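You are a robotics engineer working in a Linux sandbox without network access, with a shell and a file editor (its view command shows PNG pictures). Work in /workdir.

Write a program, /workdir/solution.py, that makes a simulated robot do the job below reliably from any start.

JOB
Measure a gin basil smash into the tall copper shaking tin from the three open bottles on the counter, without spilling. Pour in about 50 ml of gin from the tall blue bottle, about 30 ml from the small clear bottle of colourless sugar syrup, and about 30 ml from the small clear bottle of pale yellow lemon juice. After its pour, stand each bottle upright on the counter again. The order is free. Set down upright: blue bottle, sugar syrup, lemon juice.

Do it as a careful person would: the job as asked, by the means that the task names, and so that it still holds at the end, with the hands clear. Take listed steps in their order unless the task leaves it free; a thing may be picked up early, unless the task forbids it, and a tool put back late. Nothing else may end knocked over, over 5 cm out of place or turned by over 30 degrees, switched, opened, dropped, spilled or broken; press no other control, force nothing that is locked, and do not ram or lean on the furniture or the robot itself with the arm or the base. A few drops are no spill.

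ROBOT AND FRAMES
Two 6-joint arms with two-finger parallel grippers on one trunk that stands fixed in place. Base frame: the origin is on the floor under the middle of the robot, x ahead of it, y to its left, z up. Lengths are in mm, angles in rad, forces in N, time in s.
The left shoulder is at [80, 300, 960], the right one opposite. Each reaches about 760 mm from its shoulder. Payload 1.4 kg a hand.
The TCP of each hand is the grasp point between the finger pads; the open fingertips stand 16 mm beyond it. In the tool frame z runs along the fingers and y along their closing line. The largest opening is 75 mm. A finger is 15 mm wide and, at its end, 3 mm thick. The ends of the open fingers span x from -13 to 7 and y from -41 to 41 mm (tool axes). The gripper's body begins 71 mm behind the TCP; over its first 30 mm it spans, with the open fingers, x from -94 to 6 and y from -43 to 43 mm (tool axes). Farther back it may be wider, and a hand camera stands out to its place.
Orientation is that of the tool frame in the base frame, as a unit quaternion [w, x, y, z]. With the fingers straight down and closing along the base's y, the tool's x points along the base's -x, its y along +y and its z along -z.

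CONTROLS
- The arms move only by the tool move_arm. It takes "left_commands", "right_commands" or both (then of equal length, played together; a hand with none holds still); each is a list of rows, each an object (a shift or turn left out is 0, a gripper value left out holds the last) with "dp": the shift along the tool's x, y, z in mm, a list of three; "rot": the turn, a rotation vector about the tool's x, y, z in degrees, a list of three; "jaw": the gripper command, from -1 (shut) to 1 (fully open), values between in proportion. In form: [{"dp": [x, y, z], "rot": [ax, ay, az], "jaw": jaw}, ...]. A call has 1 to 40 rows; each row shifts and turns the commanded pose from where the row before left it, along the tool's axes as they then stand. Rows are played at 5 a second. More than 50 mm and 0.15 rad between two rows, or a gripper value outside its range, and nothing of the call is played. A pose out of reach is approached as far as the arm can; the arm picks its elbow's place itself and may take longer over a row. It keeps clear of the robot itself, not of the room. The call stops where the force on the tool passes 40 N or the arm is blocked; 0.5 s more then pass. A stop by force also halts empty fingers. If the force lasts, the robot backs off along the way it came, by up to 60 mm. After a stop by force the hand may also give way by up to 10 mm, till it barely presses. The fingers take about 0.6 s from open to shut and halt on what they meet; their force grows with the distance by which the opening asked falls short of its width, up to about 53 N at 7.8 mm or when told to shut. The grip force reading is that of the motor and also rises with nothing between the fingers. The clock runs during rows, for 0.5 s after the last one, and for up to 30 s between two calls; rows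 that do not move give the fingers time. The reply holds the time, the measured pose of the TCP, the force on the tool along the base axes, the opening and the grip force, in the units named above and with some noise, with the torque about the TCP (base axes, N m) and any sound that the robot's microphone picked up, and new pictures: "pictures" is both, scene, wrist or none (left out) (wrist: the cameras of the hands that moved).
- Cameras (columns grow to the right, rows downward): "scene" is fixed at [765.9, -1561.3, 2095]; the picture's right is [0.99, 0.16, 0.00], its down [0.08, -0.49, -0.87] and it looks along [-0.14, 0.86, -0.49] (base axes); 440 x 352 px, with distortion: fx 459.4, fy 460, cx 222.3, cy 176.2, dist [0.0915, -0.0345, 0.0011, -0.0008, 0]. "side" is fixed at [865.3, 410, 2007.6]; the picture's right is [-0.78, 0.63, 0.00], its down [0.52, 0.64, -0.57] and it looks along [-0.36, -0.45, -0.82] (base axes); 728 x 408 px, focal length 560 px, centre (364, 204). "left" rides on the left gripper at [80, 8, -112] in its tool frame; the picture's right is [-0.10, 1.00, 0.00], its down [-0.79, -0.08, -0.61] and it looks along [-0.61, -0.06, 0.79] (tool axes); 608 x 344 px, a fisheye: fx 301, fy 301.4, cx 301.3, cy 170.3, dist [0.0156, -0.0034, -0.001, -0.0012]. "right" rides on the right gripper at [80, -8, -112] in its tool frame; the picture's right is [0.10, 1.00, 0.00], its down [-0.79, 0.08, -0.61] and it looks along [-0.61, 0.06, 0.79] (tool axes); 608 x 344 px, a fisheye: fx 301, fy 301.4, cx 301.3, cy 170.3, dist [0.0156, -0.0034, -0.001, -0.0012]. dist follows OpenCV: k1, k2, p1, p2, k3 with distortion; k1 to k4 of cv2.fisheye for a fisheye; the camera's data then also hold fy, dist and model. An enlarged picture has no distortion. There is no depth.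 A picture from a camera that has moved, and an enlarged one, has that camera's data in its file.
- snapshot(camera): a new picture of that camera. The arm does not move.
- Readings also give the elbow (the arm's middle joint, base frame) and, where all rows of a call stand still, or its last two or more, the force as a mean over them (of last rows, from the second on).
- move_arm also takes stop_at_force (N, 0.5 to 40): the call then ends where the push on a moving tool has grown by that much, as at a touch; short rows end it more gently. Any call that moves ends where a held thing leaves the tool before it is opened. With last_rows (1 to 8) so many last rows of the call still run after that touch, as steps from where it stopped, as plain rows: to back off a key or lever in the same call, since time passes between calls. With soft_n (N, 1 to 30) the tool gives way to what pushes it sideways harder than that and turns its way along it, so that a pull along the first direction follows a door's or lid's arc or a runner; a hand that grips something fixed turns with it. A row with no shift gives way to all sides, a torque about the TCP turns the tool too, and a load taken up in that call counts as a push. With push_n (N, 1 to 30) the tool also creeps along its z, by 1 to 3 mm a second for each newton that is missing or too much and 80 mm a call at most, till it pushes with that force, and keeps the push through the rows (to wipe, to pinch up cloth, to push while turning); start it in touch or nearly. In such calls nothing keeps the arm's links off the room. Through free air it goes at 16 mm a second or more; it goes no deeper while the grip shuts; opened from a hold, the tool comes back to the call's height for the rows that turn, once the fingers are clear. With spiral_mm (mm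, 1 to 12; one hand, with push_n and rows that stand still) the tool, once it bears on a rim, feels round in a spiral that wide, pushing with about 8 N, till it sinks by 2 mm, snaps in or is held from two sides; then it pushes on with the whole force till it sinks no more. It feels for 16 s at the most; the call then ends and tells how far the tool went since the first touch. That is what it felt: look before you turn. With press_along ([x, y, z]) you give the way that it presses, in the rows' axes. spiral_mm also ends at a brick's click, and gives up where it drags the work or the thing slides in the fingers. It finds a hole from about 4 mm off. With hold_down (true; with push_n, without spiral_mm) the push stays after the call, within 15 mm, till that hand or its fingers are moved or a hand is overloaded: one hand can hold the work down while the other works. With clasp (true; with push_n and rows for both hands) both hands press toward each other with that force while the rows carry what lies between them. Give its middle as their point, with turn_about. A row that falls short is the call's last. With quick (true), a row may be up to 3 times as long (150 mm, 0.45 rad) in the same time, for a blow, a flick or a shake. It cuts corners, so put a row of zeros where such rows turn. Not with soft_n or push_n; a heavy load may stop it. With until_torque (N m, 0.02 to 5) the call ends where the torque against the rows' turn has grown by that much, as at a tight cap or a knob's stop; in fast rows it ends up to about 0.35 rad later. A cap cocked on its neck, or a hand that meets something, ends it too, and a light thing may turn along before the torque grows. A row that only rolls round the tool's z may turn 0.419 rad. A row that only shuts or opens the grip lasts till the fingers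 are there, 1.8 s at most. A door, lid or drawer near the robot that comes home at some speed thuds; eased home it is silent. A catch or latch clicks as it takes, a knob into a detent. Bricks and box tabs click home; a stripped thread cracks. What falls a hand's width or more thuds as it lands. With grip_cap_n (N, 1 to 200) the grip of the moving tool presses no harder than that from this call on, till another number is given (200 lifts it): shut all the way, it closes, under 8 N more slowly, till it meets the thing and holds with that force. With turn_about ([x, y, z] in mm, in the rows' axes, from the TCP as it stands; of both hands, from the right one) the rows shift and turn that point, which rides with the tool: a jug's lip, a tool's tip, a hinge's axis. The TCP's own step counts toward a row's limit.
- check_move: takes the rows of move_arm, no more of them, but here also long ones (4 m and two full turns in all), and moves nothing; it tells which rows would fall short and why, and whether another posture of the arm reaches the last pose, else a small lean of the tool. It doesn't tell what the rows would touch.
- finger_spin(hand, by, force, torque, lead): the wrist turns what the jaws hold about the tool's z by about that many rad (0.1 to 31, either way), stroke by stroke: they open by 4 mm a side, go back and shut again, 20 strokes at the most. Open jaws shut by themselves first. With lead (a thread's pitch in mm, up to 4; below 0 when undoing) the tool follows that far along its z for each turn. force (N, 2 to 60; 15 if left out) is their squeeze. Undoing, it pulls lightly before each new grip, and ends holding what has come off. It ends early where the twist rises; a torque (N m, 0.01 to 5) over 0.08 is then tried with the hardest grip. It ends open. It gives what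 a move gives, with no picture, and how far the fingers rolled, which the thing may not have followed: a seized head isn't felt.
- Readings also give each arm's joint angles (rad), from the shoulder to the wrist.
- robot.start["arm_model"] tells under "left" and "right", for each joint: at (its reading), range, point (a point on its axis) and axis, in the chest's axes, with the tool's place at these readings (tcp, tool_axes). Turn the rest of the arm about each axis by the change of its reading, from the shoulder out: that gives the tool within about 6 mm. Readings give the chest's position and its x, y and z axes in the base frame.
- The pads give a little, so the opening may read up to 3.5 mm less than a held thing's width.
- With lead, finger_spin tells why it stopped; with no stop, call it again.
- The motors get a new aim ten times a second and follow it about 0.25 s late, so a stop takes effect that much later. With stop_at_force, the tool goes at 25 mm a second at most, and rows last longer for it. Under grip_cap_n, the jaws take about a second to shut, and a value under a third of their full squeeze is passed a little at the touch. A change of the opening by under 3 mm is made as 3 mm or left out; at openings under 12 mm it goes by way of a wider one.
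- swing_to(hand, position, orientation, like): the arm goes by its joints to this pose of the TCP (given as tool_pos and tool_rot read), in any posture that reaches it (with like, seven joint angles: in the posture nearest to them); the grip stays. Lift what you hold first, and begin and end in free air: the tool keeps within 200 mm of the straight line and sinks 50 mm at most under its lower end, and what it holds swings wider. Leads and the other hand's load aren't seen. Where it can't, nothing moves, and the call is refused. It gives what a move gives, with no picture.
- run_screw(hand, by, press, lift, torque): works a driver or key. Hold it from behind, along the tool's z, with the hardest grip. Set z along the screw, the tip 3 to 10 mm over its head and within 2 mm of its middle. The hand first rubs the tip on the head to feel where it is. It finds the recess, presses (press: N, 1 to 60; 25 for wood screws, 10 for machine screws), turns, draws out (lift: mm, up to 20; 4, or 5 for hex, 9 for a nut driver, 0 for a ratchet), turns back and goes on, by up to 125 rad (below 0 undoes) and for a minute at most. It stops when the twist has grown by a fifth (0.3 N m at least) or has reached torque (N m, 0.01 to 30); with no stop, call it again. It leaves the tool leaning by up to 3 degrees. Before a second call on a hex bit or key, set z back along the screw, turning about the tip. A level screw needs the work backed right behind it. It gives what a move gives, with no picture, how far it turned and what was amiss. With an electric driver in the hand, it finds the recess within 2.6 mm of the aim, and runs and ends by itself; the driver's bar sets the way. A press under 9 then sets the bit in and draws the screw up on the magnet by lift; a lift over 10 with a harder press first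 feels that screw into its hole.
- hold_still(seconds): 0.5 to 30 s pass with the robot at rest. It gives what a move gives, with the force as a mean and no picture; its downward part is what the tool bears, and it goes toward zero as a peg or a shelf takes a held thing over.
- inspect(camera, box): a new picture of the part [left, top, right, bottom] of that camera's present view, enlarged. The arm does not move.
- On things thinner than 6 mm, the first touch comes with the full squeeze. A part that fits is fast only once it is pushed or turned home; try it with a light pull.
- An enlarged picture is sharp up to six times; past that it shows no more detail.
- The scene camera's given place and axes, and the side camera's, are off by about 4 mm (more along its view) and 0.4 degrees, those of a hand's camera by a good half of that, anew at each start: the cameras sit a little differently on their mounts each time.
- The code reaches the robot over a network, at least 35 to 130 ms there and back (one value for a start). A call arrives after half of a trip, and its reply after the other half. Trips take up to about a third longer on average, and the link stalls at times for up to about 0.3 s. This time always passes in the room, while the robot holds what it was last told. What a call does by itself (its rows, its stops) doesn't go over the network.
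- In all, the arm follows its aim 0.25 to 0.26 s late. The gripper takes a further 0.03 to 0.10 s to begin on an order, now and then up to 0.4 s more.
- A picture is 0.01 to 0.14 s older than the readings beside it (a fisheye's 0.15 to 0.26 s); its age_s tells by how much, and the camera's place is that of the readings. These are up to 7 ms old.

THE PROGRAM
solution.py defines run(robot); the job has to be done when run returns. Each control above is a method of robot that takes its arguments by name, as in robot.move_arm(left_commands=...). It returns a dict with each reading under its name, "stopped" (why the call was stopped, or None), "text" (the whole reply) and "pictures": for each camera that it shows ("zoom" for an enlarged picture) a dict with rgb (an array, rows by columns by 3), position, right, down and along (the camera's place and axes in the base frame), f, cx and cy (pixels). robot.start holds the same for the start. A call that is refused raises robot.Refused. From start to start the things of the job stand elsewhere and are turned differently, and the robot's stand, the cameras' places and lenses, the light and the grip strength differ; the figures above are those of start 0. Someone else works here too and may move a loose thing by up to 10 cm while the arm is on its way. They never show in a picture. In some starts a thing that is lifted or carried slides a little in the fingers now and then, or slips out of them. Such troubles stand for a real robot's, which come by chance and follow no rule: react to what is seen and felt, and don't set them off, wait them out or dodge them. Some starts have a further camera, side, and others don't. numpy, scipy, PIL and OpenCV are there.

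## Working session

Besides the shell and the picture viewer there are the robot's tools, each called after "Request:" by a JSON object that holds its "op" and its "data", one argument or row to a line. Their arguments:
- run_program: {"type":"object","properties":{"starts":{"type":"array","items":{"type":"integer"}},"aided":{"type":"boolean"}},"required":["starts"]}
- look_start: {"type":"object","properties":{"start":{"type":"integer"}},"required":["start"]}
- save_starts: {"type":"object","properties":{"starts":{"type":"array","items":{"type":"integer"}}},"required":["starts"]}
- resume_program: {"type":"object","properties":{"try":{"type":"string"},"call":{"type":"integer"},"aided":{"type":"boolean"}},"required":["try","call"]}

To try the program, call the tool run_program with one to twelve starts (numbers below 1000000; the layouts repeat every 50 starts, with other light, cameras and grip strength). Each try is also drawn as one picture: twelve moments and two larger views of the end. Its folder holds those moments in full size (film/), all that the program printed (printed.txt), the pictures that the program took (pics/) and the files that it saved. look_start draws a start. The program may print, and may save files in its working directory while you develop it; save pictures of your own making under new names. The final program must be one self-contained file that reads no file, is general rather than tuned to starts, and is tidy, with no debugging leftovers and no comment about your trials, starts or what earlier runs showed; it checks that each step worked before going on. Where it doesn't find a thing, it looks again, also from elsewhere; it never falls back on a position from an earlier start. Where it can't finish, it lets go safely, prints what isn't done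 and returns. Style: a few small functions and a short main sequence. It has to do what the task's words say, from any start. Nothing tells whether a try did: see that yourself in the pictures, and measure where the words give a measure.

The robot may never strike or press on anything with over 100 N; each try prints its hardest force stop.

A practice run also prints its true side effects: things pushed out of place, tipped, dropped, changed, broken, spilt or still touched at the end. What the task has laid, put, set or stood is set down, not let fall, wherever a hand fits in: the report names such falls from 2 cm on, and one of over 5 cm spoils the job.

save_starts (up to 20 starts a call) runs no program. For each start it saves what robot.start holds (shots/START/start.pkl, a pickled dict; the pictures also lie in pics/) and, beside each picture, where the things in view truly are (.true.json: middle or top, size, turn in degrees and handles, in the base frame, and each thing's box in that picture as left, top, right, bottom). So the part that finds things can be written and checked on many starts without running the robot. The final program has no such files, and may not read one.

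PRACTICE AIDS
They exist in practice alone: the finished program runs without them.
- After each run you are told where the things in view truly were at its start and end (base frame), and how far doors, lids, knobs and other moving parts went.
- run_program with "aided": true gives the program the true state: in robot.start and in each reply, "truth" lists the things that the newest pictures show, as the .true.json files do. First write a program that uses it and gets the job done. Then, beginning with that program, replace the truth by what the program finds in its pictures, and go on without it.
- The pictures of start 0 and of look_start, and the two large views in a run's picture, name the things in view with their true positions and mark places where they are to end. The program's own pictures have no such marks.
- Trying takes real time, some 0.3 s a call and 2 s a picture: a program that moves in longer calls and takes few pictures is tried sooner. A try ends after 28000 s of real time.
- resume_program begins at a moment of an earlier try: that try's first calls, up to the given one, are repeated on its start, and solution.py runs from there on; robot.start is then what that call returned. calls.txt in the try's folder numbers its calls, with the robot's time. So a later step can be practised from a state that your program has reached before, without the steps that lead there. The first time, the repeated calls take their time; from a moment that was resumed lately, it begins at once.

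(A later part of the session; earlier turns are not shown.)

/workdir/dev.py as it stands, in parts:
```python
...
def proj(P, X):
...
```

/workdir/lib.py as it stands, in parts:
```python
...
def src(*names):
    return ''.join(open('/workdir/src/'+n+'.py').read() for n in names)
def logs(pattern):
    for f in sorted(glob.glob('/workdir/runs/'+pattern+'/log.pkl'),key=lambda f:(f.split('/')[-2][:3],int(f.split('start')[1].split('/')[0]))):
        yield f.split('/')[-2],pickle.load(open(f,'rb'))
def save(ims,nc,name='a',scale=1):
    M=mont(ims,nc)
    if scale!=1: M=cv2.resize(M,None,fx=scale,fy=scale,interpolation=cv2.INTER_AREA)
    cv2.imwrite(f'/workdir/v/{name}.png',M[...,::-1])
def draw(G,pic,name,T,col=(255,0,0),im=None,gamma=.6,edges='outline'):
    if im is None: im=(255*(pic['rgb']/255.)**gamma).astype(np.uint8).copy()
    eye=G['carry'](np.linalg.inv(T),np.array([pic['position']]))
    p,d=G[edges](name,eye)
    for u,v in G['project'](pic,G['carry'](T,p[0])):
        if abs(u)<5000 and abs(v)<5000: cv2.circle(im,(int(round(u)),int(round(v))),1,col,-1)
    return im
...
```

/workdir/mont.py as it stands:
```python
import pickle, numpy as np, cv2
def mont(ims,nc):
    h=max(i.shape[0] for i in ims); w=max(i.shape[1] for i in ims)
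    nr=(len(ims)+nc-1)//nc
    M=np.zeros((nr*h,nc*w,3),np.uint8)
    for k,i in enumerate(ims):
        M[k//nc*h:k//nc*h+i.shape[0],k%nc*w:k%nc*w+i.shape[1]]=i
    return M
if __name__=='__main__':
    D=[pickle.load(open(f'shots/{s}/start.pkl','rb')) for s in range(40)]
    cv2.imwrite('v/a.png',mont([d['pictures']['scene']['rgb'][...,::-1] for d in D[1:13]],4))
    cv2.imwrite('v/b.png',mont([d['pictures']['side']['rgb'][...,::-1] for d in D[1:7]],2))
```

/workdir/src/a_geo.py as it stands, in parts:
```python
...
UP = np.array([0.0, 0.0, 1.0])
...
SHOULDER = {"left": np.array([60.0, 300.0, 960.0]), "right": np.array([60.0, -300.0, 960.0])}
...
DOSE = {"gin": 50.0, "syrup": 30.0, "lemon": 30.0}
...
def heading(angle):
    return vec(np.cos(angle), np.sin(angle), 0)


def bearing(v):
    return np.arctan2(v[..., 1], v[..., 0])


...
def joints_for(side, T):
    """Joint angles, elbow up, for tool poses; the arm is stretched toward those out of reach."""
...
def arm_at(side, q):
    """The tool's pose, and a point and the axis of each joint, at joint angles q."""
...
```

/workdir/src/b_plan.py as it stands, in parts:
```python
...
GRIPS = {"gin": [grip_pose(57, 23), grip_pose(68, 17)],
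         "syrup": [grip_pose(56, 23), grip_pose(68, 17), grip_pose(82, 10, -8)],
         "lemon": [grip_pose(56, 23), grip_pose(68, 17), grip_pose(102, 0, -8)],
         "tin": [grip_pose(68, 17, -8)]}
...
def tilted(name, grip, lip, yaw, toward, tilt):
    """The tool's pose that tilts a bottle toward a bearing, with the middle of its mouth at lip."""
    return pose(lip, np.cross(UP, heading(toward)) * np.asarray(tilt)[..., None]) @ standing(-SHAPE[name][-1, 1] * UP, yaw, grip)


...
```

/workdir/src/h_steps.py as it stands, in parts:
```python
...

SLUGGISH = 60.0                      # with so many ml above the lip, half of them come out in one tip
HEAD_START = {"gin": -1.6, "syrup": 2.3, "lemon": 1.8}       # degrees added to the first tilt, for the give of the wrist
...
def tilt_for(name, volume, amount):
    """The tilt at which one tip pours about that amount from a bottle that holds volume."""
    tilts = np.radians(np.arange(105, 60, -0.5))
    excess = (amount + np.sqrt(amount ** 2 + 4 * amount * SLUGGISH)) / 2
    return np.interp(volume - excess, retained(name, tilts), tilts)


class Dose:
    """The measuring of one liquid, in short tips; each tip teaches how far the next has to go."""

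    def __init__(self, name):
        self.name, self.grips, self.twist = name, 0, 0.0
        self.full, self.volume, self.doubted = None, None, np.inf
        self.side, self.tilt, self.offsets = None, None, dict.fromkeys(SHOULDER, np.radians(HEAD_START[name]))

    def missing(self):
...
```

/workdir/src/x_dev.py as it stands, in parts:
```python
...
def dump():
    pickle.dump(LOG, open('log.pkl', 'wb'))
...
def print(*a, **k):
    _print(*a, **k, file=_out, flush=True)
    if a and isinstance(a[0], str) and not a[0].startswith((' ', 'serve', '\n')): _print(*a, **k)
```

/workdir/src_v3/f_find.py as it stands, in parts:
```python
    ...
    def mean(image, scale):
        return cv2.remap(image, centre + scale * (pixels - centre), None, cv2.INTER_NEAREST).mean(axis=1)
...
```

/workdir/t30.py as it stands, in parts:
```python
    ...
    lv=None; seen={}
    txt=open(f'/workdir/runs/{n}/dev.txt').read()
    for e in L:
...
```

View /workdir/runs/050_start0/film.png

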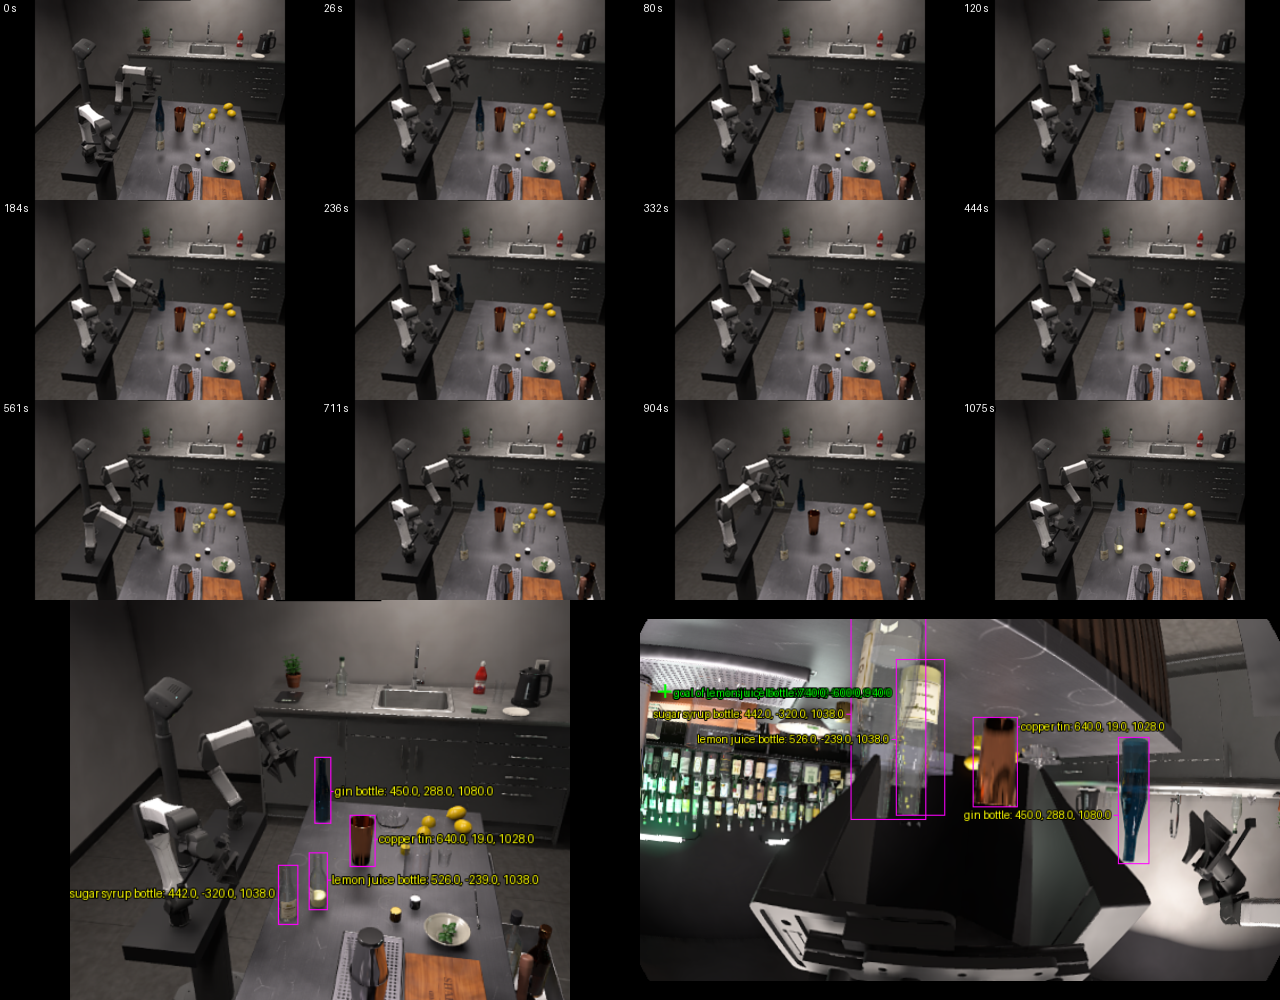

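```bash
cd /workdir; cat > t36.py <<'EOF'
from lib import *
import re
exec(src('a_geo','b_plan'))
h=src('h_steps'); exec(h[h.index('SLUGGISH ='):h.index('class Dose')])
R={n:[] for n in DOSE}
for pat in sys.argv[1:]:
 for n,L in logs(pat):
    tips=[e for e in L if e['tag']=='tip']
    lines=[l.split() for l in open(f'/workdir/runs/{n}/dev.txt') if l.startswith('  TIP')]
    for name in DOSE:
        T=[e for e in tips if e['name']==name]; W=[w for w in lines if w[1]==name]
        if not W: continue
        offs=[]
        for w in W:
            v,o,g=float(w[3]),float(w[5]),float(w[9])
            if g>2.5: offs.append(o+np.degrees(tilt_for(name,v,0)-tilt_for(name,v,g)))
        e=T[0]; lip,yaw,tw=e['way']; sw=np.degrees(yaw-bearing(np.r_[e['tin'],0]-SHOULDER[e['side']])); way=np.degrees(tw-yaw)
        q=joints_for(e['side'],tilted(name,GRIPS[name][0],*e['way'],e['tilt']))
        # lever of the load on the joints, projected on the tilt
        _,_,axes=arm_at(e['side'],q); proj=axes@np.cross(UP,heading(tw))
        R[name].append((n,e['side'][0],round(sw*np.sign(way)),round(way),float(W[0][3]),float(W[0][9]),offs[0] if offs else np.nan,np.median(offs),np.std(offs),np.degrees(q[2]),np.degrees(proj@e['offsets'])))
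for name,r in R.items():
    print(name,len(r))
    for x in sorted(r,key=lambda x:x[2]): print('  %-12s %s s%4d w%4d v%4.0f first %3.0f off1 %5.1f med %5.1f sd %.1f q3 %3.0f corr %.1f'%x)
pickle.dump(R,open('t36.pkl','wb'))
EOF
python3 t36.py '043*' '045*' '047*' '050*'
```

```text
gin 32
  043_start24  l s -45 w  90 v 210 first  31 off1  -1.6 med  -1.8 sd 0.1 q3  72 corr -1.5
  045_start24  l s -45 w  90 v 210 first  16 off1  -1.8 med  -1.8 sd 0.2 q3  72 corr -1.4
  047_start24  l s -45 w  90 v 210 first  24 off1  -2.1 med  -2.0 sd 0.1 q3  74 corr -1.6
  050_start19  r s -45 w -90 v 178 first  18 off1  -1.8 med  -1.9 sd 0.2 q3  42 corr -1.1
  045_start29  l s -36 w  90 v 246 first   0 off1  -0.7 med  -1.0 sd 0.2 q3  64 corr -0.9
  045_start30  r s -36 w -90 v 218 first  10 off1  -1.5 med  -1.5 sd 0.1 q3  85 corr -2.0
  045_start32  l s -36 w  90 v 186 first  15 off1  -1.7 med  -1.3 sd 0.2 q3  67 corr -2.2
  045_start34  l s -36 w  90 v 206 first  11 off1  -1.5 med  -1.2 sd 0.1 q3  54 corr -0.8
  047_start52  l s -36 w  90 v 238 first   5 off1  -1.2 med  -1.1 sd 0.2 q3  81 corr -2.4
  047_start56  l s -36 w  90 v 190 first   3 off1  -1.0 med  -0.7 sd 0.3 q3  37 corr 2.1
  043_start21  l s -27 w  90 v 220 first  16 off1  -0.9 med  -0.7 sd 0.1 q3  88 corr 5.2
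  045_start27  l s -27 w  90 v 176 first  -2 off1  -0.0 med  -0.1 sd 0.1 q3  68 corr 0.8
  045_start35  r s -27 w  90 v 191 first   1 off1  -0.2 med   0.1 sd 0.1 q3  80 corr -0.3
  050_start24  r s -27 w -90 v 206 first   8 off1  -1.3 med  -0.6 sd 0.3 q3  68 corr 2.7
  045_start28  r s -18 w -90 v 225 first  -1 off1  -0.3 med  -0.1 sd 0.1 q3  71 corr -1.0
  045_start36  l s -18 w  90 v 196 first   3 off1  -1.0 med   1.7 sd 1.1 q3  73 corr -3.7
  047_start37  l s -18 w  90 v 200 first  -1 off1   0.1 med   0.2 sd 0.1 q3  63 corr -1.2
  047_start38  l s -18 w  90 v 173 first  -2 off1   0.7 med   1.2 sd 0.2 q3  52 corr 0.2
  050_start0   l s -18 w  90 v 224 first  -1 off1   0.1 med   0.3 sd 0.4 q3  80 corr 1.5
  045_start31  r s  -9 w -90 v 220 first  -1 off1   0.7 med   1.0 sd 0.2 q3  78 corr -3.6
  045_start33  r s  -9 w -90 v 221 first  -2 off1  -0.0 med   0.1 sd 0.1 q3  45 corr 1.0
  047_start51  l s  -9 w  90 v 183 first   1 off1  -0.2 med   0.0 sd 0.2 q3  73 corr 1.2
  043_start23  r s   0 w -90 v 247 first  24 off1  -1.3 med   0.9 sd 1.0 q3  75 corr -1.3
  043_start25  r s   0 w -90 v 201 first  -2 off1   0.3 med   0.3 sd 0.1 q3  47 corr -1.4
  045_start26  l s   0 w  90 v 175 first  -2 off1   0.1 med   0.3 sd 0.1 q3  49 corr 0.3
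  047_start36  r s   0 w -90 v 204 first  -1 off1   0.8 med   0.4 sd 0.3 q3  37 corr 4.5
  047_start39  l s   0 w  90 v 237 first  -2 off1   0.6 med   0.6 sd 0.1 q3  50 corr 1.9
  047_start53  r s   0 w -90 v 176 first   0 off1   0.8 med   1.2 sd 0.2 q3  59 corr -1.4
  047_start54  r s   0 w -90 v 242 first  -4 off1   1.3 med   1.1 sd 0.2 q3  49 corr -1.0
  047_start55  r s   0 w -90 v 203 first  -2 off1   0.9 med   0.6 sd 0.2 q3  58 corr -1.4
  047_start57  r s   0 w -90 v 175 first  -2 off1  -0.1 med   0.2 sd 0.1 q3  61 corr 0.4
  050_start50  r s   0 w -90 v 238 first  -1 off1   1.6 med   1.4 sd 0.2 q3  50 corr 1.3
syrup 32
  047_start39  r s -27 w 105 v 109 first  21 off1   1.1 med   0.9 sd 0.2 q3  30 corr 2.1
  047_start52  r s -27 w 105 v  94 first  18 off1   1.5 med   1.5 sd 0.1 q3  31 corr 3.1
  045_start32  r s -18 w  90 v 104 first  21 off1   1.4 med   1.8 sd 0.2 q3  32 corr -1.3
  050_start19  l s -18 w  90 v 112 first  26 off1   0.6 med   0.6 sd 0.0 q3  38 corr -0.5
  050_start24  r s -18 w  90 v  89 first  29 off1   0.1 med   0.1 sd 0.0 q3  43 corr 3.0
  043_start24  r s  -9 w  90 v  90 first  18 off1   1.5 med   1.6 sd 0.1 q3  35 corr 1.9
  045_start24  r s  -9 w  90 v  90 first  21 off1   1.4 med   1.4 sd 0.0 q3  30 corr 0.9
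  045_start33  r s  -9 w  90 v 109 first  16 off1   2.0 med   2.0 sd 0.1 q3  37 corr -1.1
  047_start24  r s  -9 w  90 v  90 first  12 off1   2.2 med   2.2 sd 0.2 q3  35 corr 1.7
  047_start56  r s  -9 w -90 v 112 first   5 off1   3.1 med   3.2 sd 0.1 q3  33 corr 1.2
  050_start0   r s  -9 w -90 v 104 first  12 off1   2.3 med   2.5 sd 0.1 q3  47 corr 0.2
  043_start21  l s   0 w -90 v  96 first   3 off1   3.6 med   3.3 sd 0.2 q3  62 corr -5.2
  043_start23  r s   0 w  90 v 100 first  12 off1   2.2 med   2.2 sd 0.1 q3  72 corr 0.7
  045_start26  r s   0 w  90 v  94 first  16 off1   2.0 med   2.0 sd 0.2 q3  29 corr 1.6
  045_start27  r s   0 w  90 v 104 first  16 off1   2.0 med   2.0 sd 0.0 q3  55 corr 2.1
  045_start28  r s   0 w  90 v 115 first  19 off1   1.7 med   1.8 sd 0.1 q3  44 corr 0.9
  045_start29  r s   0 w  90 v 112 first  15 off1   2.1 med   2.1 sd 0.1 q3  42 corr 4.9
  045_start30  r s   0 w  90 v 121 first  18 off1   1.7 med   1.7 sd 0.0 q3  51 corr 1.1
  045_start34  r s   0 w  90 v 112 first  13 off1   2.3 med   2.4 sd 0.1 q3  47 corr -3.1
  045_start35  r s   0 w -90 v 118 first  18 off1   1.7 med   1.8 sd 0.1 q3  49 corr 0.1
  045_start36  r s   0 w  90 v 100 first  15 off1   2.1 med   2.3 sd 0.3 q3  31 corr -4.5
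  047_start36  r s   0 w  90 v 104 first  12 off1   2.2 med   2.2 sd 0.2 q3  30 corr -4.9
  047_start37  r s   0 w  90 v 108 first  13 off1   2.1 med   2.2 sd 0.1 q3  41 corr 0.3
  047_start38  r s   0 w  90 v  91 first  15 off1   1.8 med   1.9 sd 0.1 q3  50 corr -0.1
  047_start53  r s   0 w -90 v 106 first  12 off1   2.2 med   2.5 sd 0.3 q3  56 corr -1.6
  047_start54  r s   0 w -90 v 104 first  12 off1   2.3 med   2.2 sd 0.0 q3  44 corr -0.9
  047_start55  r s   0 w  90 v 121 first  12 off1   2.2 med   2.1 sd 0.1 q3  55 corr 2.7
  047_start57  r s   0 w  90 v 102 first  12 off1   2.3 med   2.4 sd 0.0 q3  58 corr -0.9
  050_start50  l s   0 w -90 v 125 first   5 off1   3.2 med   3.5 sd 0.5 q3  58 corr -1.1
  043_start25  r s   9 w  90 v 101 first   8 off1   2.8 med   2.8 sd 0.1 q3  31 corr 1.1
  047_start51  r s   9 w  90 v 119 first  12 off1   2.2 med   2.2 sd 0.1 q3  66 corr 0.2
  045_start31  r s  18 w -90 v 106 first   6 off1   3.3 med   3.2 sd 0.2 q3  51 corr -2.8
lemon 30
  047_start38  r s -18 w  90 v 113 first  11 off1   1.8 med   1.6 sd 0.1 q3  56 corr -0.4
  050_start19  l s -18 w -90 v  90 first  21 off1   0.6 med   0.6 sd 0.1 q3  39 corr 1.1
  045_start24  l s  -9 w -90 v  86 first  14 off1   1.6 med   1.8 sd 0.1 q3  33 corr 2.9
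  045_start27  l s  -9 w -90 v  96 first  17 off1   1.3 med   1.5 sd 0.1 q3  30 corr 0.4
  045_start29  l s  -9 w -90 v 100 first  15 off1   1.6 med   1.5 sd 0.2 q3  33 corr -1.4
  045_start31  l s  -9 w -90 v  95 first  18 off1   1.2 med   1.5 sd 0.1 q3  31 corr 3.0
  045_start33  r s  -9 w -90 v 120 first  22 off1   0.8 med   0.9 sd 0.2 q3  36 corr 1.5
  047_start37  l s  -9 w -90 v 116 first  15 off1   1.3 med   1.4 sd 0.1 q3  34 corr 0.6
  047_start56  r s  -9 w -90 v  93 first  15 off1   1.4 med   1.4 sd 0.1 q3  34 corr 1.0
  043_start21  l s   0 w -90 v 120 first  14 off1   1.6 med   1.7 sd 0.1 q3  62 corr -5.3
  043_start25  l s   0 w -90 v  89 first  13 off1   1.9 med   1.9 sd 0.1 q3  74 corr -0.5
  045_start26  l s   0 w -90 v 109 first  14 off1   1.7 med   1.7 sd 0.1 q3  46 corr 0.1
  045_start28  l s   0 w -90 v  90 first  11 off1   2.0 med   1.9 sd 0.1 q3  57 corr 2.5
  045_start30  r s   0 w  90 v  93 first  15 off1   1.5 med   1.7 sd 0.2 q3  51 corr 1.1
  045_start32  l s   0 w -90 v 104 first  14 off1   1.6 med   1.8 sd 0.1 q3  31 corr 2.1
  045_start34  r s   0 w -90 v 107 first  18 off1   1.2 med   1.3 sd 0.1 q3  46 corr 3.1
  045_start35  l s   0 w -90 v 101 first  15 off1   1.5 med   1.5 sd 0.1 q3  28 corr 0.4
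  045_start36  l s   0 w -90 v  92 first  19 off1   1.0 med   1.9 sd 0.4 q3  46 corr 4.1
  047_start36  l s   0 w -90 v  92 first  11 off1   1.9 med   1.9 sd 0.3 q3  47 corr 4.6
  047_start39  l s   0 w -90 v 108 first  11 off1   1.8 med   1.5 sd 0.2 q3  46 corr -1.4
  047_start51  l s   0 w -90 v  94 first  10 off1   2.0 med   2.0 sd 0.1 q3  59 corr -1.6
  047_start52  l s   0 w -90 v 125 first   8 off1   2.2 med   2.4 sd 0.1 q3  44 corr 2.0
  047_start53  l s   0 w -90 v 110 first  13 off1   1.6 med   1.5 sd 0.1 q3  89 corr -1.6
  047_start54  l s   0 w -90 v 105 first  15 off1   1.4 med   1.7 sd 0.2 q3  84 corr 2.3
  047_start55  l s   0 w -90 v 109 first  15 off1   1.4 med   1.3 sd 0.0 q3  31 corr 3.0
  047_start57  l s   0 w -90 v  91 first   9 off1   2.2 med   2.4 sd 0.2 q3  71 corr 0.1
  050_start0   r s   0 w -90 v  98 first   5 off1   2.7 med   2.7 sd 0.1 q3  73 corr 0.9
  050_start24  l s   0 w -90 v  87 first  12 off1   1.8 med   2.1 sd 0.1 q3  37 corr 2.4
  050_start50  l s   0 w -90 v 117 first  11 off1   1.8 med   2.4 sd 0.3 q3  77 corr -1.4
  043_start23  l s   9 w  90 v 119 first   9 off1   2.2 med   2.2 sd 0.4 q3  31 corr 0.2
```

```bash
cd /workdir; sed -i "s/np.degrees(proj@e\['offsets'\])))/np.degrees(proj@e['offsets']),np.cos(tw-q[0])))/; s/corr %.1f'%x/corr %.1f c %.2f'%x/" t36.py; python3 t36.py '040*' '043*' '045*' '047*' '050*' > /dev/null 2>&1 || python3 t36.py '043*' '045*' '047*' '050*' >/dev/null; python3 - <<'EOF'
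import pickle,numpy as np
np.set_printoptions(precision=2,suppress=True,linewidth=200)
R=pickle.load(open('/workdir/t36.pkl','rb'))
for n,r in R.items():
    r=[x for x in r if np.isfinite(x[6])]
    y=np.array([x[6] for x in r]); c=np.array([x[11] for x in r]); corr=np.array([x[10] for x in r]); v=np.array([x[4] for x in r]); w=np.sign([x[3] for x in r]); sd=np.array([1 if x[1]=='l' else -1 for x in r]); q3=np.array([x[9] for x in r])
    for cols,names in (([c],'c'),([c,corr,v-v.mean(),w,sd,q3-50],'c corr v w side q3')):
        A=np.column_stack([np.ones(len(y))]+cols); k=np.linalg.lstsq(A,y,rcond=None)[0]; e=y-A@k
        print(n,len(y),names,k,'sd %.2f'%e.std(),np.sort(e)[[0,1,2,-3,-2,-1]], 'c range',c.min().round(2),c.max().round(2))
EOF
```

```text
gin 43 c [ 0.09 -2.47] sd 0.57 [-2.06 -0.79 -0.77  0.88  1.03  1.29] c range -0.34 0.71
gin 43 c corr v w side q3 [ 0.06 -2.46  0.06  0.    0.32 -0.28  0.  ] sd 0.55 [-1.94 -0.74 -0.74  0.86  1.03  1.06] c range -0.34 0.71
syrup 42 c [ 1.97 -2.88] sd 0.49 [-1.01 -0.62 -0.58  0.9   1.33  1.46] c range -0.47 0.31
syrup 42 c corr v w side q3 [ 2.18 -2.58 -0.04 -0.01 -0.26  0.07 -0.  ] sd 0.42 [-0.92 -0.82 -0.57  0.76  0.82  1.11] c range -0.47 0.31
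lemon 40 c [ 1.53 -1.91] sd 0.34 [-0.68 -0.54 -0.53  0.52  0.85  0.91] c range -0.29 0.31
lemon 40 c corr v w side q3 [ 1.67 -1.94 -0.01 -0.    0.14 -0.02  0.  ] sd 0.33 [-0.63 -0.59 -0.5   0.57  0.59  0.86] c range -0.29 0.31
```

```bash
cd /workdir; awk '$2>715 && $2<752' runs/050_start0/calls.txt; grep -h "out of reach" runs/0[3-5]*/dev.txt | cut -c1-200 | head -20; ls runs/050_start0/film
```

```text
284 716.8 s move_arm
285 717.9 s hold_still
286 717.9 s inspect
287 720.8 s move_arm
288 721.8 s move_arm
289 722.8 s hold_still
290 722.9 s inspect
291 725.9 s move_arm
292 726.8 s move_arm
293 727.8 s move_arm
294 728.8 s move_arm
295 730.3 s move_arm
296 734.9 s move_arm
297 735.9 s move_arm
298 736.8 s move_arm
299 737.8 s move_arm
300 739.5 s move_arm
301 740.3 s swing_to
302 741.1 s swing_to
303 741.9 s swing_to
304 743.2 s move_arm
305 744.8 s move_arm
306 746.1 s move_arm
307 751.8 s move_arm
   note 503.4 ["left hand out of reach, approached as far as the arm can: row 1 (row 1: the arm can't take that pose from this posture; short by 0.0 mm and 0.052 rad)"]
   note 59.1 ["left hand out of reach, approached as far as the arm can: row 11 (row 11: the arm would meet the robot's body; short by 8.0 mm and 0.07 rad)"]
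   note 119.3 ["left hand out of reach, approached as far as the arm can: row 10 (row 10: the arm would meet the robot's body; short by 8.0 mm and 0.052 rad)"]
   note 178.8 ["left hand out of reach, approached as far as the arm can: row 10 (row 10: the arm would meet the robot's body; short by 8.0 mm and 0.07 rad)"]
   note 238.2 ["left hand out of reach, approached as far as the arm can: row 11 (row 11: the arm would meet the robot's body; short by 7.0 mm and 0.07 rad)"]
   note 299.1 ["left hand out of reach, approached as far as the arm can: row 10 (row 10: the arm would meet the robot's body; short by 7.0 mm and 0.052 rad)"]
   note 359.4 ["left hand out of reach, approached as far as the arm can: row 10 (row 10: the arm would meet the robot's body; short by 8.0 mm and 0.07 rad)"]
   note 418.8 ["left hand out of reach, approached as far as the arm can: row 11 (row 11: the arm would meet the robot's body; short by 8.0 mm and 0.07 rad)"]
   note 479.3 ["left hand out of reach, approached as far as the arm can: row 10 (row 10: the arm would meet the robot's body; short by 8.0 mm and 0.052 rad)"]
   note 739.5 ["left hand out of reach, approached as far as the arm can: row 1 (row 1: the arm can't take that pose from this posture; short by 0.0 mm and 0.07 rad)"]
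00_0s.png
01_26s.png
02_80s.png
03_120s.png
04_184s.png
05_236s.png
06_332s.png
07_444s.png
08_561s.png
09_711s.png
10_904s.png
11_1075s.png
```

```bash
cd /workdir; cat > t37.py <<'EOF'
import re,sys,glob,numpy as np
rows=[]
for pat in sys.argv[1:]:
  for f in sorted(glob.glob('/workdir/runs/'+pat+'/dev.txt')):
    seq={}
    for l in open(f):
        w=l.split()
        if l.startswith('serve'): cur=w[1]
        if l.startswith('  level'):
            a,b=map(float,w[3].split('/')); seq.setdefault(cur,[]).append((float(w[1]),a,b,int(w[5])))
    for n,s in seq.items():
        for i,(lv,a,b,seen) in enumerate(s):
            rows.append((n,f.split('/')[-2],i,lv,a,b,seen,[x[0] for x in s]))
for n in ('gin','syrup','lemon'):
    r=[x for x in rows if x[0]==n and x[6]]
    ok=[x for x in r if x[4]>1.7*x[5]]
    print(n,len(r),'plain',len(ok),'score pct',np.percentile([x[4] for x in ok],[0,1,5,25,50]).round(2))
    for x in sorted(r,key=lambda x:x[4]/x[5])[:22]: print('   ',x[1],x[2],x[3],'%.2f/%.2f=%.2f'%(x[4],x[5],x[4]/x[5]),x[7][max(0,x[2]-2):x[2]+4])
EOF
python3 t37.py '040*' '043*' '045*' '047*' '050*'
```

```text
gin 307 plain 300 score pct [1.43 1.54 1.93 2.72 3.55]
    047_start54 1 109.0 0.82/0.80=1.02 [111.4, 109.0, 96.2, 97.8, 98.0]
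    047_start54 0 111.4 0.73/0.71=1.03 [111.4, 109.0, 96.2, 97.8]
    045_start36 1 80.2 2.69/2.30=1.17 [79.6, 80.2, 78.6, 82.2, 80.8]
    043_start23 3 96.4 0.86/0.67=1.28 [89.4, 97.6, 96.4, 96.8, 97.0, 98.8]
    043_start23 4 96.8 0.85/0.61=1.39 [97.6, 96.4, 96.8, 97.0, 98.8, 94.4]
    047_start39 2 94.8 1.19/0.85=1.40 [94.4, 95.2, 94.8, 94.6, 90.6, 85.2]
    050_start0 9 79.2 2.84/1.71=1.66 [66.8, 74.4, 79.2, 74.6, 73.8, 72.8]
    043_start21 0 88.0 1.66/0.86=1.93 [88.0, 82.4, 76.0, 73.4]
    047_start39 3 94.6 1.54/0.76=2.03 [95.2, 94.8, 94.6, 90.6, 85.2, 80.8]
    047_start39 1 95.2 1.53/0.75=2.04 [94.4, 95.2, 94.8, 94.6, 90.6]
    043_start24 4 64.4 1.93/0.94=2.05 [67.8, 67.8, 64.4]
    050_start50 2 94.8 1.53/0.74=2.07 [94.6, 94.8, 94.8, 94.8, 89.6, 83.0]
    043_start21 5 69.2 2.00/0.91=2.20 [73.4, 71.4, 69.2]
    043_start23 5 97.0 1.88/0.85=2.21 [96.4, 96.8, 97.0, 98.8, 94.4, 86.2]
    047_start52 0 94.6 1.73/0.77=2.25 [94.6, 92.8, 88.2, 81.0]
    040_start22 1 67.0 2.12/0.93=2.28 [74.2, 67.0, 62.2, 58.8, 55.2]
    043_start21 4 71.4 1.90/0.83=2.29 [76.0, 73.4, 71.4, 69.2]
    045_start29 0 97.4 1.85/0.80=2.31 [97.4, 97.4, 91.8, 85.2]
    045_start30 1 83.6 2.08/0.87=2.39 [87.4, 83.6, 78.2, 74.8, 70.4]
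    047_start39 0 94.4 1.67/0.69=2.42 [94.4, 95.2, 94.8, 94.6]
    050_start50 0 94.6 1.43/0.59=2.42 [94.6, 94.8, 94.8, 94.8]
    050_start50 3 94.8 1.85/0.76=2.43 [94.8, 94.8, 94.8, 89.6, 83.0, 78.0]
syrup 220 plain 196 score pct [1.65 1.71 2.02 3.7  4.71]
    045_start31 1 105.4 0.94/0.91=1.03 [105.0, 105.4, 56.8, 54.0, 49.0]
    045_start36 2 45.2 4.19/4.04=1.04 [54.0, 47.2, 45.2, 45.2, 45.4, 41.8]
    045_start31 0 105.0 0.94/0.90=1.04 [105.0, 105.4, 56.8, 54.0]
    043_start21 2 50.6 2.34/2.21=1.06 [52.4, 47.0, 50.6, 51.0, 42.6, 39.4]
    047_start36 0 55.8 3.35/3.15=1.06 [55.8, 56.0, 50.4, 46.8]
    045_start30 0 105.8 0.97/0.88=1.10 [105.8, 106.0, 63.8, 55.4]
    040_start13 0 83.2 1.03/0.91=1.13 [83.2, 83.0, 49.0, 44.0]
    040_start13 1 83.0 1.06/0.91=1.16 [83.2, 83.0, 49.0, 44.0, 38.6]
    045_start30 1 106.0 1.04/0.86=1.21 [105.8, 106.0, 63.8, 55.4, 52.0]
    047_start38 0 51.4 1.14/0.88=1.30 [51.4, 51.2, 50.2, 43.2]
    040_start13 7 34.6 1.47/1.10=1.34 [36.6, 37.4, 34.6, 35.0, 35.0]
    047_start53 2 47.0 1.02/0.74=1.38 [56.8, 51.2, 47.0, 47.2, 47.2, 46.6]
    045_start26 3 39.2 1.46/1.00=1.46 [44.0, 41.8, 39.2, 38.6]
    040_start13 8 35.0 1.38/0.94=1.47 [37.4, 34.6, 35.0, 35.0]
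    047_start38 1 51.2 1.40/0.94=1.49 [51.4, 51.2, 50.2, 43.2, 39.8]
    040_start10 1 52.4 1.35/0.90=1.50 [52.0, 52.4, 52.4, 48.4, 42.4]
    050_start19 1 47.2 3.78/2.49=1.52 [59.4, 47.2, 47.6, 47.0, 47.2]
    040_start13 5 36.6 1.69/1.05=1.61 [44.0, 38.6, 36.6, 37.4, 34.6, 35.0]
    047_start38 5 38.0 2.39/1.46=1.64 [43.2, 39.8, 38.0, 38.2, 37.2]
    047_start37 0 58.4 1.57/0.95=1.65 [58.4, 58.4, 58.0, 52.2]
    040_start22 0 60.0 1.82/1.10=1.65 [60.0, 59.8, 52.6, 48.8]
    047_start53 3 47.2 1.30/0.78=1.67 [51.2, 47.0, 47.2, 47.2, 46.6, 45.2]
lemon 233 plain 192 score pct [1.34 1.54 1.78 2.5  3.34]
    045_start35 1 94.8 0.98/0.96=1.02 [57.0, 94.8, 54.4, 94.8, 54.6]
    040_start19 1 75.8 0.87/0.85=1.02 [50.6, 75.8, 47.4, 50.2, 41.4]
    043_start21 0 59.6 0.68/0.66=1.03 [59.6, 62.2, 63.0, 56.6]
    045_start32 0 56.6 0.88/0.85=1.04 [56.6, 56.4, 55.8, 49.4]
    045_start28 1 97.2 0.93/0.89=1.04 [51.6, 97.2, 49.6, 49.4, 49.8]
    045_start24 1 92.8 0.91/0.86=1.06 [92.8, 92.8, 47.8, 41.4, 37.8]
    047_start54 1 77.6 0.84/0.78=1.08 [58.6, 77.6, 56.2, 49.6, 46.8]
    040_start19 5 38.8 2.99/2.77=1.08 [50.2, 41.4, 38.8, 39.2, 39.6, 37.6]
    047_start37 1 61.0 1.36/1.25=1.09 [61.4, 61.0, 61.6, 59.8, 61.4]
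    043_start21 1 62.2 0.74/0.67=1.10 [59.6, 62.2, 63.0, 56.6, 52.0]
    047_start54 0 58.6 0.98/0.88=1.11 [58.6, 77.6, 56.2, 49.6]
    045_start35 3 94.8 1.03/0.90=1.14 [94.8, 54.4, 94.8, 54.6, 47.6, 44.2]
    045_start30 0 77.6 0.93/0.81=1.15 [77.6, 78.0, 51.0, 44.2]
    050_start19 0 50.2 0.85/0.74=1.15 [50.2, 50.6, 49.8, 40.4]
    045_start24 0 92.8 0.96/0.83=1.16 [92.8, 92.8, 47.8, 41.4]
    045_start32 1 56.4 1.02/0.88=1.16 [56.6, 56.4, 55.8, 49.4, 46.4]
    045_start35 0 57.0 1.06/0.90=1.18 [57.0, 94.8, 54.4, 94.8]
    045_start28 0 51.6 1.25/1.03=1.21 [51.6, 97.2, 49.6, 49.4]
    047_start37 2 61.6 1.13/0.93=1.22 [61.4, 61.0, 61.6, 59.8, 61.4, 54.6]
    040_start10 2 55.0 1.20/0.97=1.24 [63.6, 57.6, 55.0, 55.6, 51.4, 50.0]
    040_start18 0 57.0 1.12/0.90=1.24 [57.0, 57.0, 56.2, 50.2]
    050_start24 0 89.6 0.96/0.77=1.25 [89.6, 89.8, 48.2, 43.0]
```

```bash
cd /workdir; cat t25.py; python3 t25.py '050*'; python3 t25.py '047*';  python3 t25.py '045*'; grep -n -B1 "  level" runs/050_start0/dev.txt | grep -v "^--" | cut -c1-200 | head -30
```

```text
import re,glob,sys,numpy as np
rows=[]
for f in sorted(sum([glob.glob('/workdir/runs/'+p+'/dev.txt') for p in sys.argv[1:]],[])):
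    L=open(f).read().split('\n'); cur=None
    for i,l in enumerate(L):
        if l.startswith('serve'): cur=l.split()[1:3]
        if l.startswith('  level') and 'gain' in L[i-1]:
            w=l.split(); g=re.findall(r'\[(.*?)\]',l); t=[float(x) for x in g[-1].split(',') if x]
            ft=np.array(re.findall(r'foot (\S+) (\S+)',L[i-1]),float); gain=L[i-1].split()
            rows.append((f.split('/')[-2],*cur,float(w[1]),w[3],int(w[5]),float(g[0].split()[2]),np.mean(t) if t else np.nan,float(gain[1]),int(gain[3]),ft.max(0) if len(ft) else [np.nan]*2))
base={}
for r in rows: base.setdefault(r[:3],[]).append(r[7])
for r in rows:
    e=r[7]-np.nanmedian(base[r[:3]])
    if r[6]>63.5 or abs(e)>2.5 or not r[5] or (r[1]=='gin' and r[10][1]<1.5) or r[8]>2: print(*r[:7],'err %.1f'%e,'gain',*r[8:])
print(len(rows))
050_start0 gin left 89.6 2.16/0.61 1 58.3 err 2.6 gain 0.0 0 [0.47 4.8 ]
050_start0 gin left 91.0 3.09/0.72 0 75.8 err 0.0 gain 6.1 8 [0.28 0.6 ]
050_start0 gin left 66.8 2.56/0.79 1 66.2 err 7.5 gain 4.4 8 [0.31 0.7 ]
050_start0 gin left 79.2 2.84/1.71 1 63.3 err -3.3 gain 0.1 4 [0.35 4.8 ]
050_start0 gin left 74.6 2.83/0.79 1 63.6 err -0.2 gain 0.0 0 [0.39 4.3 ]
050_start0 gin left 73.8 2.80/0.70 1 69.9 err -0.6 gain 0.0 0 [0.  7.1]
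050_start0 gin left 72.6 3.10/0.81 1 70.1 err 0.3 gain 0.4 18 [0.  8.4]
050_start0 lemon right 43.2 3.64/0.77 1 65.2 err -0.1 gain 0.0 0 [-0.05  6.9 ]
050_start0 lemon right 40.8 3.70/0.79 1 65.1 err 0.1 gain 0.0 0 [-0.05  6.9 ]
050_start0 lemon right 39.8 3.75/0.82 1 65.0 err 0.5 gain 0.0 0 [-0.04  6.9 ]
050_start19 lemon left 36.4 5.09/0.74 1 68.6 err 0.5 gain 0.0 0 [0.05 8.3 ]
050_start24 gin right 83.2 3.38/0.71 1 66.2 err 0.0 gain 2.5 36 [0.54 2.1 ]
050_start24 gin right 80.4 2.94/0.71 1 66.2 err 0.3 gain 0.0 0 [0.64 1.5 ]
050_start24 gin right 75.6 3.26/0.76 1 66.3 err -0.1 gain 0.4 2 [0.62 2.  ]
050_start24 gin right 73.8 3.44/0.80 1 66.7 err -0.8 gain 0.8 14 [0.61 1.7 ]
050_start24 gin right 69.6 4.13/0.74 1 66.4 err 0.1 gain 1.0 2 [0.62 2.1 ]
050_start24 gin right 69.0 4.45/0.74 1 66.6 err -0.1 gain 0.0 0 [0.58 2.2 ]
050_start24 gin right 68.2 4.34/0.82 1 66.6 err 0.5 gain 0.0 2 [0.59 2.3 ]
050_start24 gin right 65.2 4.48/0.74 1 66.6 err -0.0 gain 0.1 2 [0.61 2.6 ]
050_start24 syrup right 36.0 5.15/0.92 1 57.4 err -3.7 gain 0.0 0 [-0.03  1.2 ]
050_start50 syrup left 55.4 3.62/0.96 1 58.8 err 0.1 gain 2.3 6 [0.07 4.1 ]
79
047_start36 gin right 78.8 4.55/0.65 1 64.5 err -0.1 gain 0.0 0 [0.27 6.1 ]
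047_start36 gin right 74.8 4.11/0.63 1 67.4 err -0.5 gain 0.0 0 [0.32 5.8 ]
047_start36 gin left 65.6 5.14/1.00 1 68.3 err -0.6 gain 0.3 14 [0.48 4.7 ]
047_start36 syrup right 43.2 4.05/1.37 1 63.6 err 0.0 gain 0.9 6 [0.05 7.  ]
047_start38 gin left 71.2 3.63/0.86 1 56.0 err 0.1 gain 4.2 30 [0.34 3.6 ]
047_start56 syrup right 57.2 6.45/1.49 1 64.3 err -0.1 gain 0.0 0 [0.01 4.6 ]
047_start56 syrup right 52.0 5.90/1.51 1 64.1 err 0.1 gain 0.0 0 [0.01 4.4 ]
047_start56 syrup right 49.0 6.21/1.63 1 63.9 err 0.3 gain 0.0 0 [0.01 4.8 ]
047_start56 syrup right 47.4 7.87/1.17 1 64.1 err -0.1 gain 0.0 0 [0.02 4.8 ]
047_start56 syrup right 46.4 6.10/1.27 1 63.6 err -0.3 gain 0.0 0 [0.01 5.2 ]
228
045_start24 syrup right 37.4 3.56/1.71 1 58.2 err -4.6 gain 0.0 0 [0.  9.4]
045_start24 syrup right 35.4 5.03/1.52 1 59.6 err -6.7 gain 0.0 0 [-0.   8.8]
045_start27 gin left 72.4 3.17/0.71 1 56.8 err 0.8 gain 2.4 38 [0.39 2.1 ]
045_start29 gin left 97.4 1.85/0.80 1 52.4 err 0.3 gain 2.7 48 [0.4 1.2]
045_start29 gin left 97.4 2.03/0.78 1 52.3 err -0.1 gain 3.4 46 [0.39 1.  ]
045_start29 gin left 91.8 2.55/0.75 1 52.3 err 0.0 gain 2.8 44 [0.4 1.1]
045_start29 gin left 85.2 2.13/0.77 1 52.4 err 0.3 gain 0.0 0 [0.42 1.  ]
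045_start29 gin left 80.8 2.66/0.84 1 52.7 err -0.3 gain 0.0 26 [0.41 1.  ]
045_start29 gin left 80.6 2.47/0.89 1 52.3 err 0.0 gain 0.0 0 [0.43 1.1 ]
045_start29 gin left 77.8 2.99/0.83 1 52.4 err -0.3 gain 0.0 0 [0.39 1.2 ]
045_start35 gin right 61.4 6.96/0.89 1 67.1 err 0.0 gain 0.0 0 [0.28 3.1 ]
045_start36 gin left 78.6 2.62/0.94 1 58.5 err 3.4 gain 0.4 6 [0.32 2.7 ]
045_start36 gin left 82.2 4.43/0.77 0 76.8 err 0.5 gain 4.5 18 [0.16 0.4 ]
045_start36 gin left 78.8 3.09/0.74 1 64.3 err -0.0 gain 0.0 0 [0.44 4.3 ]
045_start36 gin left 73.2 2.91/0.67 1 64.5 err 0.0 gain 0.0 0 [0.4 5.1]
045_start36 gin left 66.8 3.80/0.68 1 67.4 err -0.4 gain 0.0 0 [0.5 4.3]
045_start36 syrup right 45.2 4.19/4.04 1 60.0 err 3.8 gain 4.3 4 [0.06 9.7 ]
045_start36 syrup right 45.2 6.39/1.25 1 67.5 err 0.3 gain 0.0 0 [0.06 8.7 ]
045_start36 lemon left 38.6 3.26/0.98 1 64.0 err -1.2 gain 0.0 0 [0.02 6.2 ]
045_start36 lemon left 37.4 4.56/0.93 1 63.7 err -0.7 gain 0.0 0 [0.02 5.1 ]
226
25-    gain 0.0 at 0    foot 0.47 3.6    foot 0.32 4.8
26:  level 89.6 score 2.16/0.61 seen 1 [ 1.8  1.  58.3] [-0.1  1.6 -0. ] [4.6, 5.3]
28-    gain 0.0 at 0    foot 0.35 3.5    foot 0.43 4.1
29:  level 90.0 score 3.35/0.61 seen 1 [ 1.6  0.7 62.6] [-0.1  2.1 -0. ] [4.4, 5.0]
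32-    gain 6.1 at 8    foot 0.06 0.6    foot 0.28 0.3
33:  level 91.0 score 3.09/0.72 seen 0 [ 1.5  0.9 75.8] [-0.1  1.3 -0. ] [2.2, 2.5]
46-    gain 0.0 at 0    foot 0.47 4.8    foot 0.30 3.1
47:  level 88.2 score 2.55/0.67 seen 1 [ 2.2  0.9 57.1] [-0.3  2.2  0. ] [2.7, 3.0]
50-    gain 0.0 at 0    foot 0.33 3.5    foot 0.44 3.9
51:  level 84.0 score 4.27/0.73 seen 1 [ 2.1  0.7 63.1] [-0.3  2.4 -0. ] [2.0, 2.5]
54-    gain 0.0 at 0    foot 0.32 3.7    foot 0.33 3.9
55:  level 83.8 score 3.59/0.88 seen 1 [ 2.   0.6 63.2] [-0.2  2.6 -0. ] [2.1, 2.5]
58-    gain 0.0 at 0    foot 0.34 3.8    foot 0.42 3.8
59:  level 78.4 score 3.88/0.77 seen 1 [ 1.9  0.4 62.9] [-0.2  2.4 -0. ] [2.8, 2.4]
62-    gain 4.4 at 8    foot 0.14 0.7    foot 0.31 0.1
63:  level 66.8 score 2.56/0.79 seen 1 [ 1.9  0.5 66.2] [-0.2  1.5 -0. ] [9.8, 9.9]
77-    gain 0.0 at 0    foot 0.46 3.7    foot 0.29 3.8
78:  level 74.4 score 2.72/0.78 seen 1 [ 1.8  1.1 57.8] [-0.5  2.1  0. ] [1.8, 2.5]
81-    gain 0.1 at 4    foot 0.02 0.7    foot 0.35 4.8
82:  level 79.2 score 2.84/1.71 seen 1 [ 1.8  0.9 63.3] [-0.5  2.4 -0. ] [-3.9, 2.0]
83-    gain 0.0 at 0    foot 0.39 3.4    foot 0.37 4.3
84:  level 74.6 score 2.83/0.79 seen 1 [ 2.   0.9 63.6] [-0.4  3.3 -0. ] [2.5, 1.7]
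87-    gain 0.0 at 0    foot 0.00 7.1    foot 0.00 3.2
88:  level 73.8 score 2.80/0.70 seen 1 [ 2.2  0.9 69.9] [-0.4  2.  -0. ] [1.9, 1.6]
102-    gain 0.0 at 0    foot 0.45 3.3    foot 0.34 4.4
103:  level 72.8 score 3.43/0.61 seen 1 [ 2.7  0.7 61.3] [0.1 1.7 0. ] [2.0, 2.1]
105-    gain 0.4 at 18    foot 0.00 8.4    foot 0.00 3.0
106:  level 72.6 score 3.10/0.81 seen 1 [ 2.5  0.7 70.1] [0.  0.9 0. ] [2.1, 3.1]
120-    gain 0.0 at 0    foot -0.03 9.3    foot -0.02 6.3
121:  level 56.0 score 5.38/1.42 seen 1 [ 4.9 -0.9 53.1] [-0.2  1.1 -0. ] [-4.3, 3.7]
```

```bash
cd /workdir; cat > t38.py <<'EOF'
from lib import *
exec(src('a_geo','b_plan','d_cam','e_fit','g_level'))
n,L=next(logs('050_start0'))
E=[e for e in L if e['tag']=='level' and e['name']=='gin']
ims=[]
for k in (1,2,6,7):
    e=E[k]; print(e['level'],inv(e['grip'])[:3,3],e['pictures'][0]['rgb'].shape)
    for p in e['pictures']:
        ims.append(cv2.resize(draw(globals(),p,'gin',e['grip'],edges='close_outline'),None,fx=.8,fy=.8))
save(ims,4)
EOF
python3 t38.py
```

```text
90.00000000000007 [ 1.6  0.7 62.6] (608, 608, 3)
91.00000000000007 [ 1.5  0.9 75.8] (608, 608, 3)
78.40000000000006 [ 1.9  0.4 62.9] (608, 608, 3)
66.80000000000005 [ 1.9  0.5 66.2] (608, 608, 3)
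```

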